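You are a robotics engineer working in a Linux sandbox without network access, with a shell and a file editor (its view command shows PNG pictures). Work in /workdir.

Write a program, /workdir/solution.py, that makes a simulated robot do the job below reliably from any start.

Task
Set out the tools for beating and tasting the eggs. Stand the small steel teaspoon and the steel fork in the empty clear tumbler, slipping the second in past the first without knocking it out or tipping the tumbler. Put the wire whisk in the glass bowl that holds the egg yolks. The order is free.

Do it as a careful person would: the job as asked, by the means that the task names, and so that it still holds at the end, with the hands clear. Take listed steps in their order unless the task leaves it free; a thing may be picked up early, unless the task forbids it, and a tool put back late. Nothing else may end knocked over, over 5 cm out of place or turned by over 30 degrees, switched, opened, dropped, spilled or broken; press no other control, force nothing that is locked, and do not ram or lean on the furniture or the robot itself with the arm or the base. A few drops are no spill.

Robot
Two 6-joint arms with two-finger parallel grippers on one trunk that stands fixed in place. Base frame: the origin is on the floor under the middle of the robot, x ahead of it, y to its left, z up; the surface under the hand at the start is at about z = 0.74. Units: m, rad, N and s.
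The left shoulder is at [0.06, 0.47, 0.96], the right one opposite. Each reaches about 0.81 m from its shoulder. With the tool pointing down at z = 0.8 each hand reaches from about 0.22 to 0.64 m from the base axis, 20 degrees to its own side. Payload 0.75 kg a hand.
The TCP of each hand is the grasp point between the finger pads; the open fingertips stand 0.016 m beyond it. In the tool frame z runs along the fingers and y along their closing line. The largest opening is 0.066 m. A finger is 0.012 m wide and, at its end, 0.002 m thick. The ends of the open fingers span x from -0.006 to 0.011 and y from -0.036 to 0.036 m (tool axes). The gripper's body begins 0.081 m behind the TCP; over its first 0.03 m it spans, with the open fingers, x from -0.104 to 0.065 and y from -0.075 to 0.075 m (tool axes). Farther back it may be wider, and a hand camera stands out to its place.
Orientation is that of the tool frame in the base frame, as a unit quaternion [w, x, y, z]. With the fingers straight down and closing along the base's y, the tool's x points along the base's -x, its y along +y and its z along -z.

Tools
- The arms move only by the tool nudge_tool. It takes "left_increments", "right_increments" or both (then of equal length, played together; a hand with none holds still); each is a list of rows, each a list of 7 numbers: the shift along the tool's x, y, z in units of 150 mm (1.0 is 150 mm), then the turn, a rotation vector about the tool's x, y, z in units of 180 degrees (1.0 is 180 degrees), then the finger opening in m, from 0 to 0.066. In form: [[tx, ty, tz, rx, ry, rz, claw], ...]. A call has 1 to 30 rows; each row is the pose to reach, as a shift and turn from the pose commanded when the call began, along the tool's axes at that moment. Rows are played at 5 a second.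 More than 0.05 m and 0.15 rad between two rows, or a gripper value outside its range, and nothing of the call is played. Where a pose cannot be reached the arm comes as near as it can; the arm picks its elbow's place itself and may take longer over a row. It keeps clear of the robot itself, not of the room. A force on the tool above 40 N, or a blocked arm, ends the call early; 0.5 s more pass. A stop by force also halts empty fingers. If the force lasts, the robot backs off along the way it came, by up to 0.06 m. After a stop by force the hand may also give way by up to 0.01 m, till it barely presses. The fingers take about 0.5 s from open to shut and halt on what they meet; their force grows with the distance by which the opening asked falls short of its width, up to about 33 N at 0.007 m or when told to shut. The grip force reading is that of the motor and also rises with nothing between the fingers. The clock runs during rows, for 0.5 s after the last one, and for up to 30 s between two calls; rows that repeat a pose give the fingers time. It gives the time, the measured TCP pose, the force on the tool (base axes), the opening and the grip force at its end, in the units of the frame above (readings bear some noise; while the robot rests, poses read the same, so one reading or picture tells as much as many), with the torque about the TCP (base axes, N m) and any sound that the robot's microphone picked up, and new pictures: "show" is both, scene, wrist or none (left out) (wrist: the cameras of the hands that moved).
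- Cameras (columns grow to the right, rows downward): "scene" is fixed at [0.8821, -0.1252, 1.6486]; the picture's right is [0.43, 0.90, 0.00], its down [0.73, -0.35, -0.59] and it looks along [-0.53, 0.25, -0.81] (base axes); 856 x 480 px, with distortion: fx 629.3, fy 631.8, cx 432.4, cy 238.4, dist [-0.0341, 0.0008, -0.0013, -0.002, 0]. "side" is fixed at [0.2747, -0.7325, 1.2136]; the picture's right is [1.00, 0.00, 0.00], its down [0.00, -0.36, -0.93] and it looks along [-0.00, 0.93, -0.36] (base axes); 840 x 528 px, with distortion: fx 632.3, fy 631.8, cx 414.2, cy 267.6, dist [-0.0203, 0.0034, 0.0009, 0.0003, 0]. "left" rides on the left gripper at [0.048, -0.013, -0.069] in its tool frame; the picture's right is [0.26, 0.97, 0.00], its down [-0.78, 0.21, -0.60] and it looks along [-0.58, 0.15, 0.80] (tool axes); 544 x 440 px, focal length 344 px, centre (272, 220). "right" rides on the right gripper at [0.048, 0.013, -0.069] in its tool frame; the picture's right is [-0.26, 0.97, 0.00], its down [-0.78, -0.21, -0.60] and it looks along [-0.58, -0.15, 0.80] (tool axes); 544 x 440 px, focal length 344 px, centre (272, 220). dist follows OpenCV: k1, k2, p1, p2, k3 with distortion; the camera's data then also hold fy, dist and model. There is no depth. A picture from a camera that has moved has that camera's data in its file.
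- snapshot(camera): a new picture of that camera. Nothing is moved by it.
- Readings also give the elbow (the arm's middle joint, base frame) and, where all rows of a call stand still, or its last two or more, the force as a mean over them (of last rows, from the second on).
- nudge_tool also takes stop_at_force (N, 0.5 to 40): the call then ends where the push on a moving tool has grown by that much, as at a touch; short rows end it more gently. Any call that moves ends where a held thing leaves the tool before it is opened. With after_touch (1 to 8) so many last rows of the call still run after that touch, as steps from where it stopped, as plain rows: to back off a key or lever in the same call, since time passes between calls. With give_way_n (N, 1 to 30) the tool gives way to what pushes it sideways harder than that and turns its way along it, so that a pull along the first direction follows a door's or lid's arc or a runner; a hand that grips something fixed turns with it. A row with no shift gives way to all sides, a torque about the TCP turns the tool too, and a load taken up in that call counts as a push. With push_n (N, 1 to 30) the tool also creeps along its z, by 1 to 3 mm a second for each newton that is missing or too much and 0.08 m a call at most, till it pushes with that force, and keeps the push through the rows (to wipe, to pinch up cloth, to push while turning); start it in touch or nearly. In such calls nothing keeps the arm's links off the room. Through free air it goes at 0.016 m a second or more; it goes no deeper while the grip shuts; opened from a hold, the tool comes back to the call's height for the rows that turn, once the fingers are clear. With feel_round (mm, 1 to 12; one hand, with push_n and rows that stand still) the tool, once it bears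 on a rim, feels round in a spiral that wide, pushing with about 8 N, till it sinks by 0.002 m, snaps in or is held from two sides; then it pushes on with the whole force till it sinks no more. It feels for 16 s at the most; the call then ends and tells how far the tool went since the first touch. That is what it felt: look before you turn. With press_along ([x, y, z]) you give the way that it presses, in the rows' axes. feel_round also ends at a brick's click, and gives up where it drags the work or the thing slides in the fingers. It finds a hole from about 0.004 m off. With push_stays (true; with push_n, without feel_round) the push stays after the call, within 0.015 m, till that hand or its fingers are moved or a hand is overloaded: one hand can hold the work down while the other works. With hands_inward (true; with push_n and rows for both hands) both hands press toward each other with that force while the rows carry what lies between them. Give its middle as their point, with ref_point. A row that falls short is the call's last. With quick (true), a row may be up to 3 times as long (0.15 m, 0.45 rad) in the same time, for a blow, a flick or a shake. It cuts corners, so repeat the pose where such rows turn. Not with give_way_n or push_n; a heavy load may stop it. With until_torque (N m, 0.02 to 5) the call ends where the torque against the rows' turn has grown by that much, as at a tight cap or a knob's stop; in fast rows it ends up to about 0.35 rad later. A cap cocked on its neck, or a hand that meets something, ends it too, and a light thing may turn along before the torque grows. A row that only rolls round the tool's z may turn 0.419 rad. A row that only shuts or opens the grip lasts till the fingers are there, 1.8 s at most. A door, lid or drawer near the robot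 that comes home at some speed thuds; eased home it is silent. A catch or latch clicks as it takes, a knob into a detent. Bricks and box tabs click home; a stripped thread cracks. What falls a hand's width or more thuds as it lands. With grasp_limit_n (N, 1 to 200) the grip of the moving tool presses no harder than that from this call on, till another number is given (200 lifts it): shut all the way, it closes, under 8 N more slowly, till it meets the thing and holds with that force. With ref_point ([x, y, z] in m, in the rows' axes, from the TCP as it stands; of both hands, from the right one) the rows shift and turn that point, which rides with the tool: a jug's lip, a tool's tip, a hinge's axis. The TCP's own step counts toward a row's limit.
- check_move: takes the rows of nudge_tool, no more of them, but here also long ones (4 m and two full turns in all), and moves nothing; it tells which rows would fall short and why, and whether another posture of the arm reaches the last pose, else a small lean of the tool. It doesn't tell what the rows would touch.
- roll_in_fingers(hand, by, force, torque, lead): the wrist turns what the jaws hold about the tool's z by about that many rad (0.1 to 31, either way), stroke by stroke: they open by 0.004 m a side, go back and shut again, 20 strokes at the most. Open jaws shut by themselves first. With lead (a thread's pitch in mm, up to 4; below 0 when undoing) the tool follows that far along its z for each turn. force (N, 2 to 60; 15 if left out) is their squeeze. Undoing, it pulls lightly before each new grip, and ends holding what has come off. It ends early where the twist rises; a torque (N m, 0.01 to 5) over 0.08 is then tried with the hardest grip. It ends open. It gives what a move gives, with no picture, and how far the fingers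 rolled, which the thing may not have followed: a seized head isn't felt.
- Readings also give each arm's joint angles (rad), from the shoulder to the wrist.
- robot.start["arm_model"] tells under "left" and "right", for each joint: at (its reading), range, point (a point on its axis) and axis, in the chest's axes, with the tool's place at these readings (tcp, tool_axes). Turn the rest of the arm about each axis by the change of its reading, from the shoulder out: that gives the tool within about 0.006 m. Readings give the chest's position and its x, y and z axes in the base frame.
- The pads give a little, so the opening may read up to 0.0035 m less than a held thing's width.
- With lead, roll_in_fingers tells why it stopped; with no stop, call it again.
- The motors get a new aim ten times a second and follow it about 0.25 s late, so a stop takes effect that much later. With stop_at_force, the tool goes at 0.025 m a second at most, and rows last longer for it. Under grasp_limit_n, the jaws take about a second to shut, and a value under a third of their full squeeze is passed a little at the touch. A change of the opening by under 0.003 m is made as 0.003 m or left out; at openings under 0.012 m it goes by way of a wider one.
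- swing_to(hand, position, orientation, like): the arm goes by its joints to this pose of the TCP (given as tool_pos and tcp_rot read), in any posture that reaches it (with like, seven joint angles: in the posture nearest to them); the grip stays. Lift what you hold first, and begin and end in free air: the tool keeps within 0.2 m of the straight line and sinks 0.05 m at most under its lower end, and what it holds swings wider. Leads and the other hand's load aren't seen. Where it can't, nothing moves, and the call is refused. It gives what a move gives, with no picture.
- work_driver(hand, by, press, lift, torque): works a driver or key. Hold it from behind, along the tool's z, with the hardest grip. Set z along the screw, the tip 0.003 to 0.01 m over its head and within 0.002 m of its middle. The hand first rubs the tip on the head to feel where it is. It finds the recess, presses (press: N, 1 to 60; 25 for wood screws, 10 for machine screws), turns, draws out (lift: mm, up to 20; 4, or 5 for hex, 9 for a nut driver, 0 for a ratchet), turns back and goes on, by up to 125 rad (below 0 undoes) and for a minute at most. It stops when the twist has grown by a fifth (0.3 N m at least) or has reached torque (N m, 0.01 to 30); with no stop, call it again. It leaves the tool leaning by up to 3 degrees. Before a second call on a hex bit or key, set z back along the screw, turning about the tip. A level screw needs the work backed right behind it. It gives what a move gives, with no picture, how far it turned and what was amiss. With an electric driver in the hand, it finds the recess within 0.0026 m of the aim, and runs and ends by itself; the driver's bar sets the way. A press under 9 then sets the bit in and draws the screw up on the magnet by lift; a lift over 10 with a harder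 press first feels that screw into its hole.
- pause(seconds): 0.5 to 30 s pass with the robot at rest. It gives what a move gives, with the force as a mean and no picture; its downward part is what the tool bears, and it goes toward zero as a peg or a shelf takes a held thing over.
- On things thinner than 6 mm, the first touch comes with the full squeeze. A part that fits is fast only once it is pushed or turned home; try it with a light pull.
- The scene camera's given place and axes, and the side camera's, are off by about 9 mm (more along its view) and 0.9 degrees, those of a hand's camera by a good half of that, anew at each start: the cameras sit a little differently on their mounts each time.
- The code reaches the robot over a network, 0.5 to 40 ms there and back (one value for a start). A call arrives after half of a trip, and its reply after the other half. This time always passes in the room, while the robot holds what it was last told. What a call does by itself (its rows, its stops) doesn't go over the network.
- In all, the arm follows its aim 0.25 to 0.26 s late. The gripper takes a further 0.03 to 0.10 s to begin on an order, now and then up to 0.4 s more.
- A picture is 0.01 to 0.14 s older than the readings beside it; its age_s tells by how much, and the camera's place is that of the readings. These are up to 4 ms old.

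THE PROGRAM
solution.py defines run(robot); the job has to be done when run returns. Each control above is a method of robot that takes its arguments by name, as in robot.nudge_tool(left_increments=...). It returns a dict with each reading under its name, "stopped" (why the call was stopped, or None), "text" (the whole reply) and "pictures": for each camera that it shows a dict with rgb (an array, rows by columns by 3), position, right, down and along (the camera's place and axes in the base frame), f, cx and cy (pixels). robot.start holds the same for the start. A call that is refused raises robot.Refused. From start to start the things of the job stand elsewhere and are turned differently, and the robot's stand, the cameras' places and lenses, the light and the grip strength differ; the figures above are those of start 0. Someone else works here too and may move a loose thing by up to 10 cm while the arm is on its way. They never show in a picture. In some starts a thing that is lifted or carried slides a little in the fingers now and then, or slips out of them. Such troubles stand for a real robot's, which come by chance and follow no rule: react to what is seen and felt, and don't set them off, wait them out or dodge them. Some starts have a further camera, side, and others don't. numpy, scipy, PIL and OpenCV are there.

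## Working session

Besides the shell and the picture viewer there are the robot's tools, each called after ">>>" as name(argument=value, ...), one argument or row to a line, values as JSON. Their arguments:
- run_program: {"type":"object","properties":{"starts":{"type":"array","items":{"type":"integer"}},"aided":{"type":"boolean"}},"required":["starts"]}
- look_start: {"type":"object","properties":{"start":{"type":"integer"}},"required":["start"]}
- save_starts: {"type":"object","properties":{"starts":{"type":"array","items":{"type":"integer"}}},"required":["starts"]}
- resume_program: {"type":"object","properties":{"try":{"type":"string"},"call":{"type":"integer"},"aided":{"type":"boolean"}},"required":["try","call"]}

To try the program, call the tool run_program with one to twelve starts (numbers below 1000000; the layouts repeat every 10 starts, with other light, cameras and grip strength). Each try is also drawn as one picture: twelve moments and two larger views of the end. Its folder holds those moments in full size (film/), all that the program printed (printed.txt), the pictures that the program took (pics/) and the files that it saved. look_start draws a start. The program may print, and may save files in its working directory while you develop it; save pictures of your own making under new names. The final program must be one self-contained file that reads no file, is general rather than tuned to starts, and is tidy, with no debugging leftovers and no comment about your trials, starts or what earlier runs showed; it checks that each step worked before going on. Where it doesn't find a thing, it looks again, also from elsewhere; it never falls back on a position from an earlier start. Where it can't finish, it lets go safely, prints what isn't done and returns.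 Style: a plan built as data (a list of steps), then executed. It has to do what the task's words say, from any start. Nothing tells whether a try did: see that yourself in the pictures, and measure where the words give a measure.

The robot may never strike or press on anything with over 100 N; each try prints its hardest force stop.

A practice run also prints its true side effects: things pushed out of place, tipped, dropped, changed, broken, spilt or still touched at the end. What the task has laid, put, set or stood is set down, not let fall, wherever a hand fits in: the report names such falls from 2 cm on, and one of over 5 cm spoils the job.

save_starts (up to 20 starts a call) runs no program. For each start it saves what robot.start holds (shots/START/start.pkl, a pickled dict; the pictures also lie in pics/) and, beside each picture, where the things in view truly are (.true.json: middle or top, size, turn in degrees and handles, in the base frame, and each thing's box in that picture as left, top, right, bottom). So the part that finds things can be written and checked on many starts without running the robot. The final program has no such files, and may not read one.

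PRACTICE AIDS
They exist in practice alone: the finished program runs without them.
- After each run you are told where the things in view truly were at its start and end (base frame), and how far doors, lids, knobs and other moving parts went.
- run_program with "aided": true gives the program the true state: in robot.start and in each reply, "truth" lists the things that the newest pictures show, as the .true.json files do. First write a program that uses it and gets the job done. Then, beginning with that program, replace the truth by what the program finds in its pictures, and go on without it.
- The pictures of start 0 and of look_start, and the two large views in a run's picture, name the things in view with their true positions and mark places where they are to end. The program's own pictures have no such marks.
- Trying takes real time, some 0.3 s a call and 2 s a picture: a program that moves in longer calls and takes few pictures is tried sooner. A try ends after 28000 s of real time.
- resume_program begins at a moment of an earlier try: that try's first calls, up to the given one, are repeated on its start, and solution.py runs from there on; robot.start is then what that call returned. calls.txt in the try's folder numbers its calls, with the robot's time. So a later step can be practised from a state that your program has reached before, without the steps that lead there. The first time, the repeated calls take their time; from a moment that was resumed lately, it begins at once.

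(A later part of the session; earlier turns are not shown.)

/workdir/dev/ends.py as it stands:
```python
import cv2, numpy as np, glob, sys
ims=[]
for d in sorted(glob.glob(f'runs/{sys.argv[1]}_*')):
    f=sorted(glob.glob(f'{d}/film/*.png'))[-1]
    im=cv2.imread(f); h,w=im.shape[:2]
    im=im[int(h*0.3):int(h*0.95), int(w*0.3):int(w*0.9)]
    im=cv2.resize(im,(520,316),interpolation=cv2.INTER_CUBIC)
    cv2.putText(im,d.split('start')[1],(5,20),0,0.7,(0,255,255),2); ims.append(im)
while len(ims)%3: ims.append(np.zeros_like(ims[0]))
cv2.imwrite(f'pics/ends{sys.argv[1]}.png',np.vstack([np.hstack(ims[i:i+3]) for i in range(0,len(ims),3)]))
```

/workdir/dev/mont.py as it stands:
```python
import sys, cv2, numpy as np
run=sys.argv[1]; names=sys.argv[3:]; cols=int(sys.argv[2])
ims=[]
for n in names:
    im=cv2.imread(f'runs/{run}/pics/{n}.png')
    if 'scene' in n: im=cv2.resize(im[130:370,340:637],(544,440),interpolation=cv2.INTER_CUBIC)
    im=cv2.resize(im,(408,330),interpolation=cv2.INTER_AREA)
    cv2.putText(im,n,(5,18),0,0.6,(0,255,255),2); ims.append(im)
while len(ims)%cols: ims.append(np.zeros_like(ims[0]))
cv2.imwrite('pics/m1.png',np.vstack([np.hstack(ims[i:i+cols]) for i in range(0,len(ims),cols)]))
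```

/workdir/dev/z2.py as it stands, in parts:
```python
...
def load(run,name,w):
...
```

```bash
cd /workdir && cmp solution.py dev/final_v3.py && cmp solution.py runs/035_start130/solution.py && echo same && python3 dev/ends.py 035 && grep -H "Not done" runs/035_*/printed.txt; echo ---; cat runs/035_start138/printed.txt; ls runs/035_start135/pics | grep png | tail -14 | tr '\n' ' '; echo; ls runs/035_start138/pics | grep png | tr '\n' ' '
```

```text
same
---
teaspoon: the right arm was stopped: stopped in row 4 (right hand): the held thing left the tool; the commanded pose is now the measured one
teaspoon: the tumbler is no longer there
teaspoon: the teaspoon sits badly in the fingers
teaspoon: the teaspoon has tipped over in the fingers
fork: it is not clear what the tumbler holds
teaspoon: the teaspoon or the tumbler is nowhere to be seen
teaspoon: the teaspoon or the tumbler is nowhere to be seen
teaspoon: the teaspoon or the tumbler is nowhere to be seen
210_scene.png 212_right.png 217_left.png 219_left.png 227_left.png 231_left.png 243_left.png 248_left.png 250_left.png 251_scene.png 252_left.png 255_left.png 256_scene.png 264_left.png 
000_left.png 000_right.png 000_scene.png 000_side.png 007_scene.png 010_right.png 013_right.png 016_right.png 022_right.png 026_right.png 040_right.png 052_scene.png 055_right.png 058_right.png 061_right.png 067_right.png 071_right.png 084_right.png 109_right.png 113_scene.png 117_right.png 121_right.png 127_right.png 132_right.png 139_right.png 145_scene.png 147_right.png 150_right.png 153_right.png 157_right.png 162_right.png 166_right.png 176_right.png 182_right.png 184_right.png 185_scene.png 203_scene.png 205_right.png 207_right.png 211_right.png 213_right.png 218_right.png 222_right.png 233_right.png 237_right.png 240_right.png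 242_right.png 245_right.png 253_right.png 256_scene.png 260_right.png 264_right.png 269_right.png 273_right.png 285_right.png 291_right.png 293_right.png 295_right.png 298_right.png 308_right.png 311_scene.png 313_right.png 316_right.png 318_right.png 321_right.png 323_right.png 326_left.png 330_right.png 333_right.png 335_right.png 337_right.png 341_left.png 343_left.png 345_left.png 349_right.png 354_left.png 357_right.png 359_scene.png 361_right.png 363_right.png 365_right.png 367_right.png 371_left.png 374_right.png 377_right.png 379_right.png 381_right.png 385_left.png 387_left.png 389_left.png 391_left.png 394_right.png 398_left.png 401_right.png 403_scene.png 405_right.png 408_right.png 411_left.png 415_right.png 417_right.png 420_left.png 423_right.png 426_right.png 428_right.png 431_right.png 434_left.png 436_left.png 438_left.png 441_right.png 445_left.png 447_left.png 449_scene.png 451_right.png 454_right.png 458_left.png 461_right.png 464_right.png 467_left.png 470_right.png 473_right.png 475_right.png 477_right.png 481_left.png 483_left.png 485_left.png 488_right.png 491_left.png 494_right.png 496_right.png 503_right.png 507_right.png 516_right.png 539_left.png 542_left.png 548_left.png 552_left.png 561_left.png 565_left.png 567_left.png 568_scene.png 570_left.png 573_left.png 574_scene.png 582_left.png 584_scene.png 586_left.png 
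```

View /workdir/pics/ends035.png

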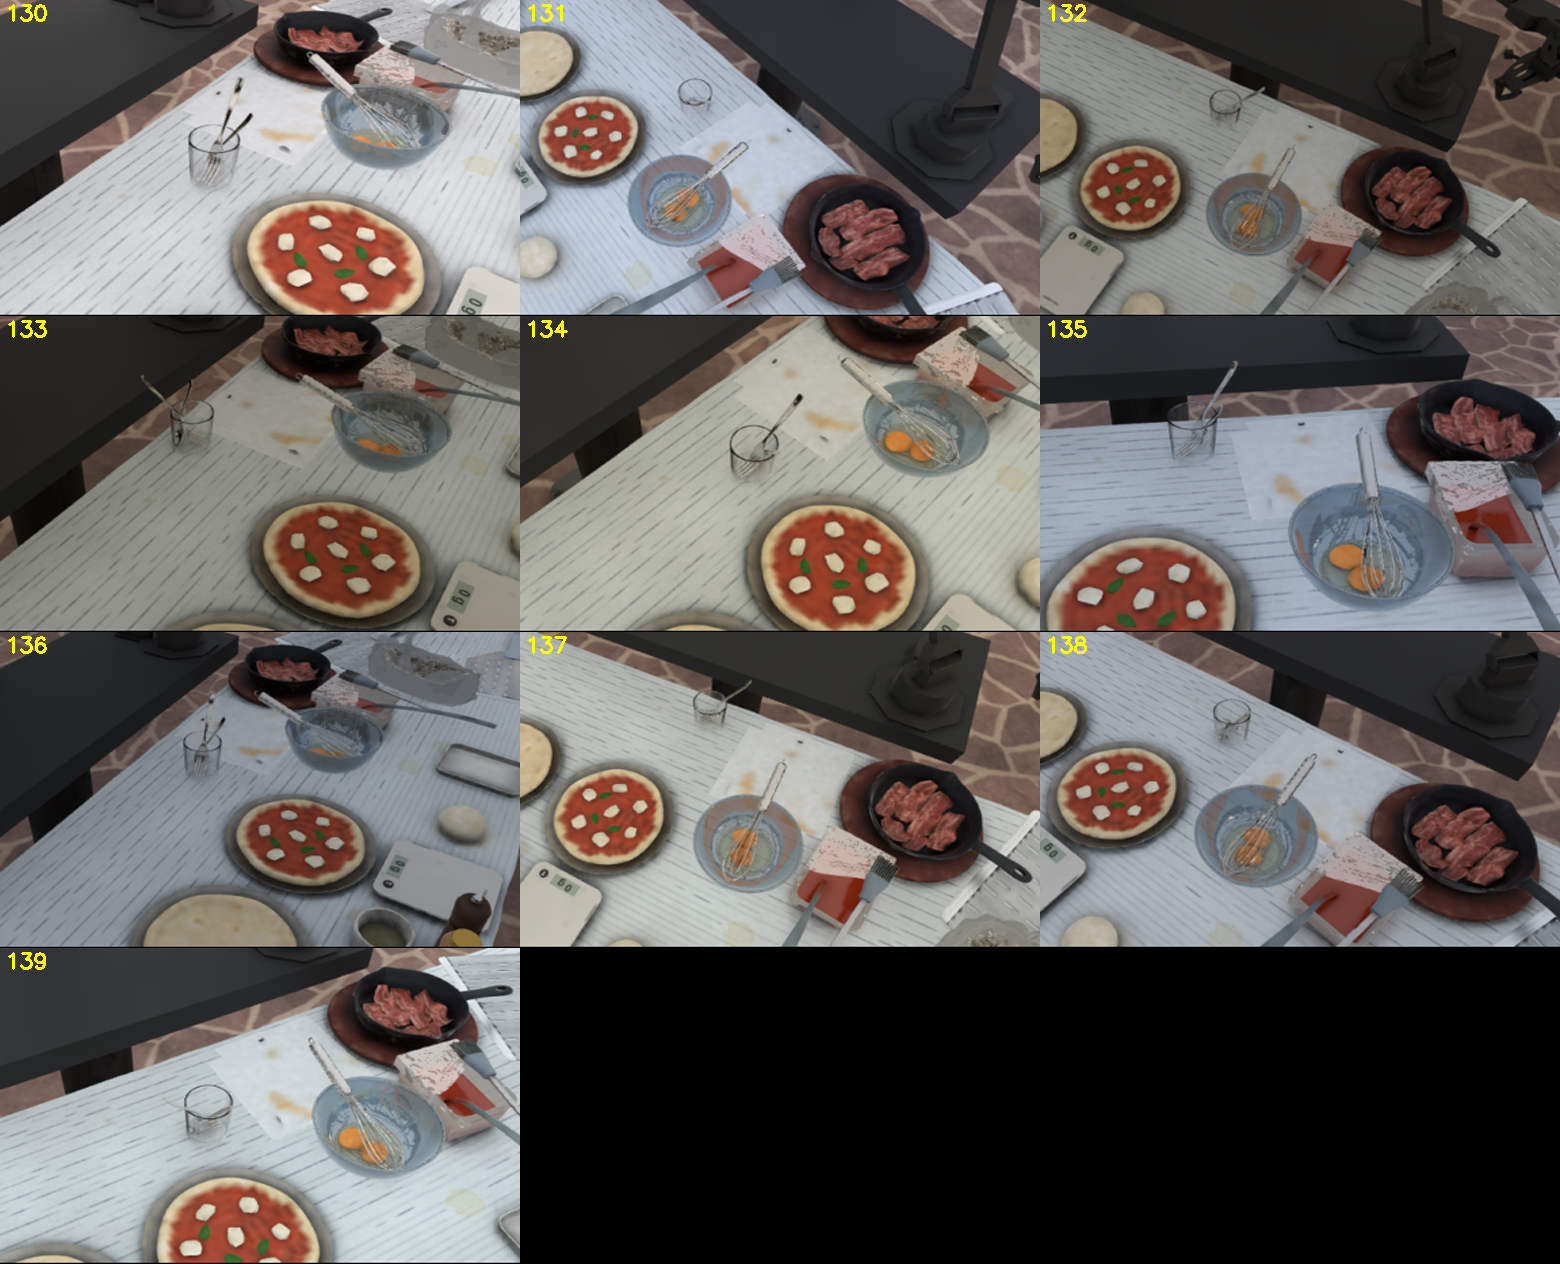

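```bash
cd /workdir && rm -f pics/m1.png && python3 dev/mont.py 035_start135 4 217_left 243_left 248_left 250_left 251_scene 252_left 255_left 264_left && python3 - <<'EOF'
import cv2, numpy as np, glob, json, os
tum={130:(.401,.081),131:(.389,.024),132:(.342,.064),133:(.287,.132),134:(.41,.031),135:(.319,.069),136:(.366,.078),137:(.297,.044),138:(.417,.053),139:(.42,.05)}
ims=[]
for s,(x,y) in tum.items():
    best=None
    for f in sorted(glob.glob(f'runs/035_start{s}/pics/*_scene.json'),key=lambda f:int(os.path.basename(f).split('_')[0])): best=f
    j=json.load(open(best)); q=np.array([x,y,0.83])-j['position']
    z=q@j['along']; u=j['cx']+j['f']*(q@j['right'])/z; v=j['cy']+j['f']*(q@j['down'])/z
    im=cv2.imread(best.replace('.json','.png')); u,v=int(u),int(v)
    im=cv2.resize(im[v-65:v+55,u-60:u+60],(320,320),interpolation=cv2.INTER_CUBIC)
    cv2.putText(im,f'{s} {os.path.basename(best)[:3]}',(5,20),0,0.6,(0,255,255),2); ims.append(im)
cv2.imwrite('pics/tumblers035.png',np.vstack([np.hstack(ims[:5]),np.hstack(ims[5:])]))
EOF
```

```text
(no output)
```

View /workdir/pics/m1.png

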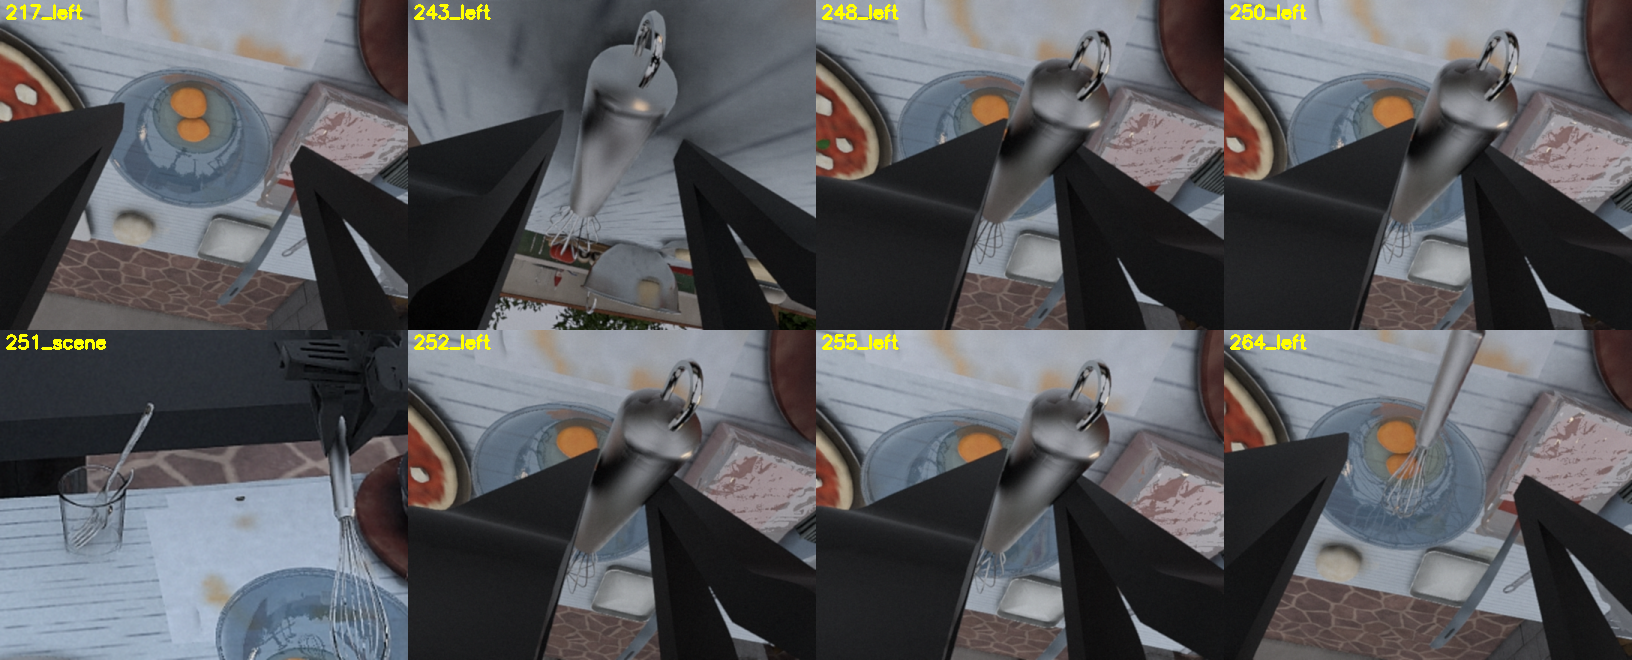

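View /workdir/pics/tumblers035.png

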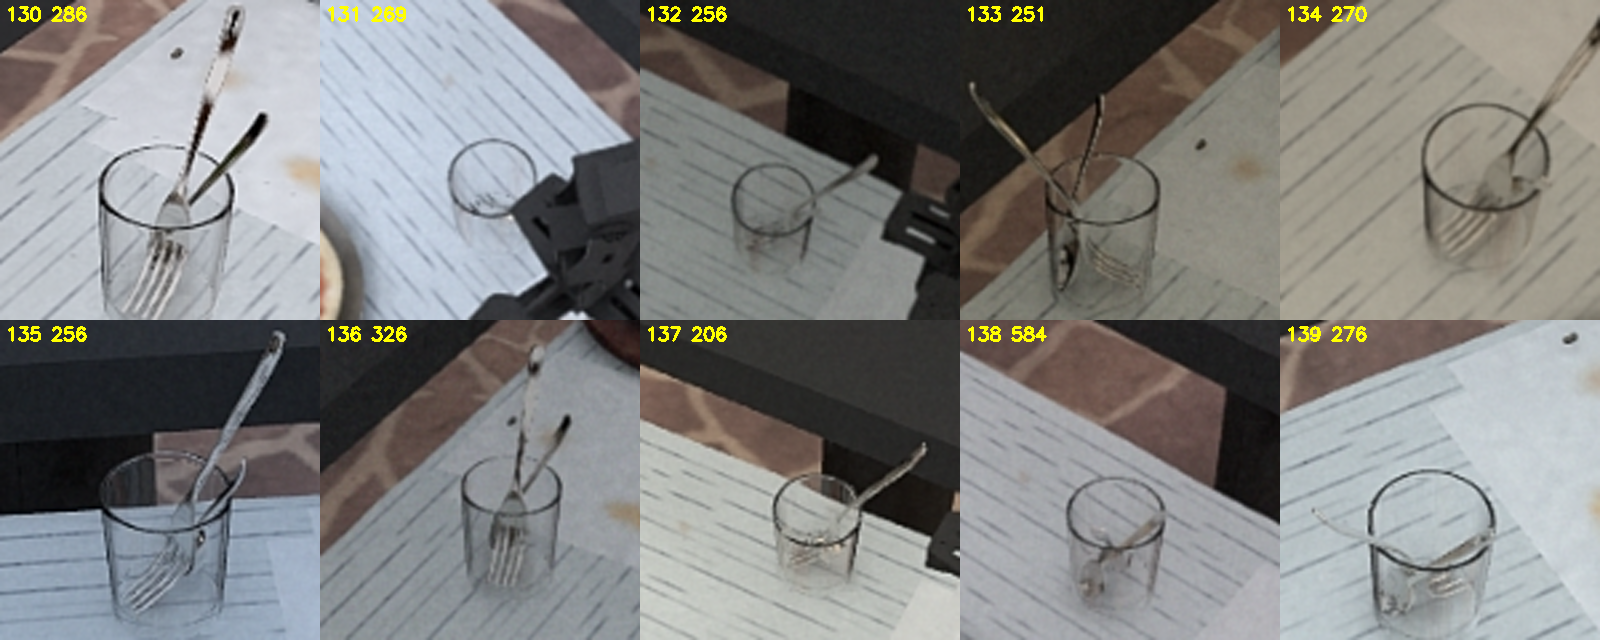

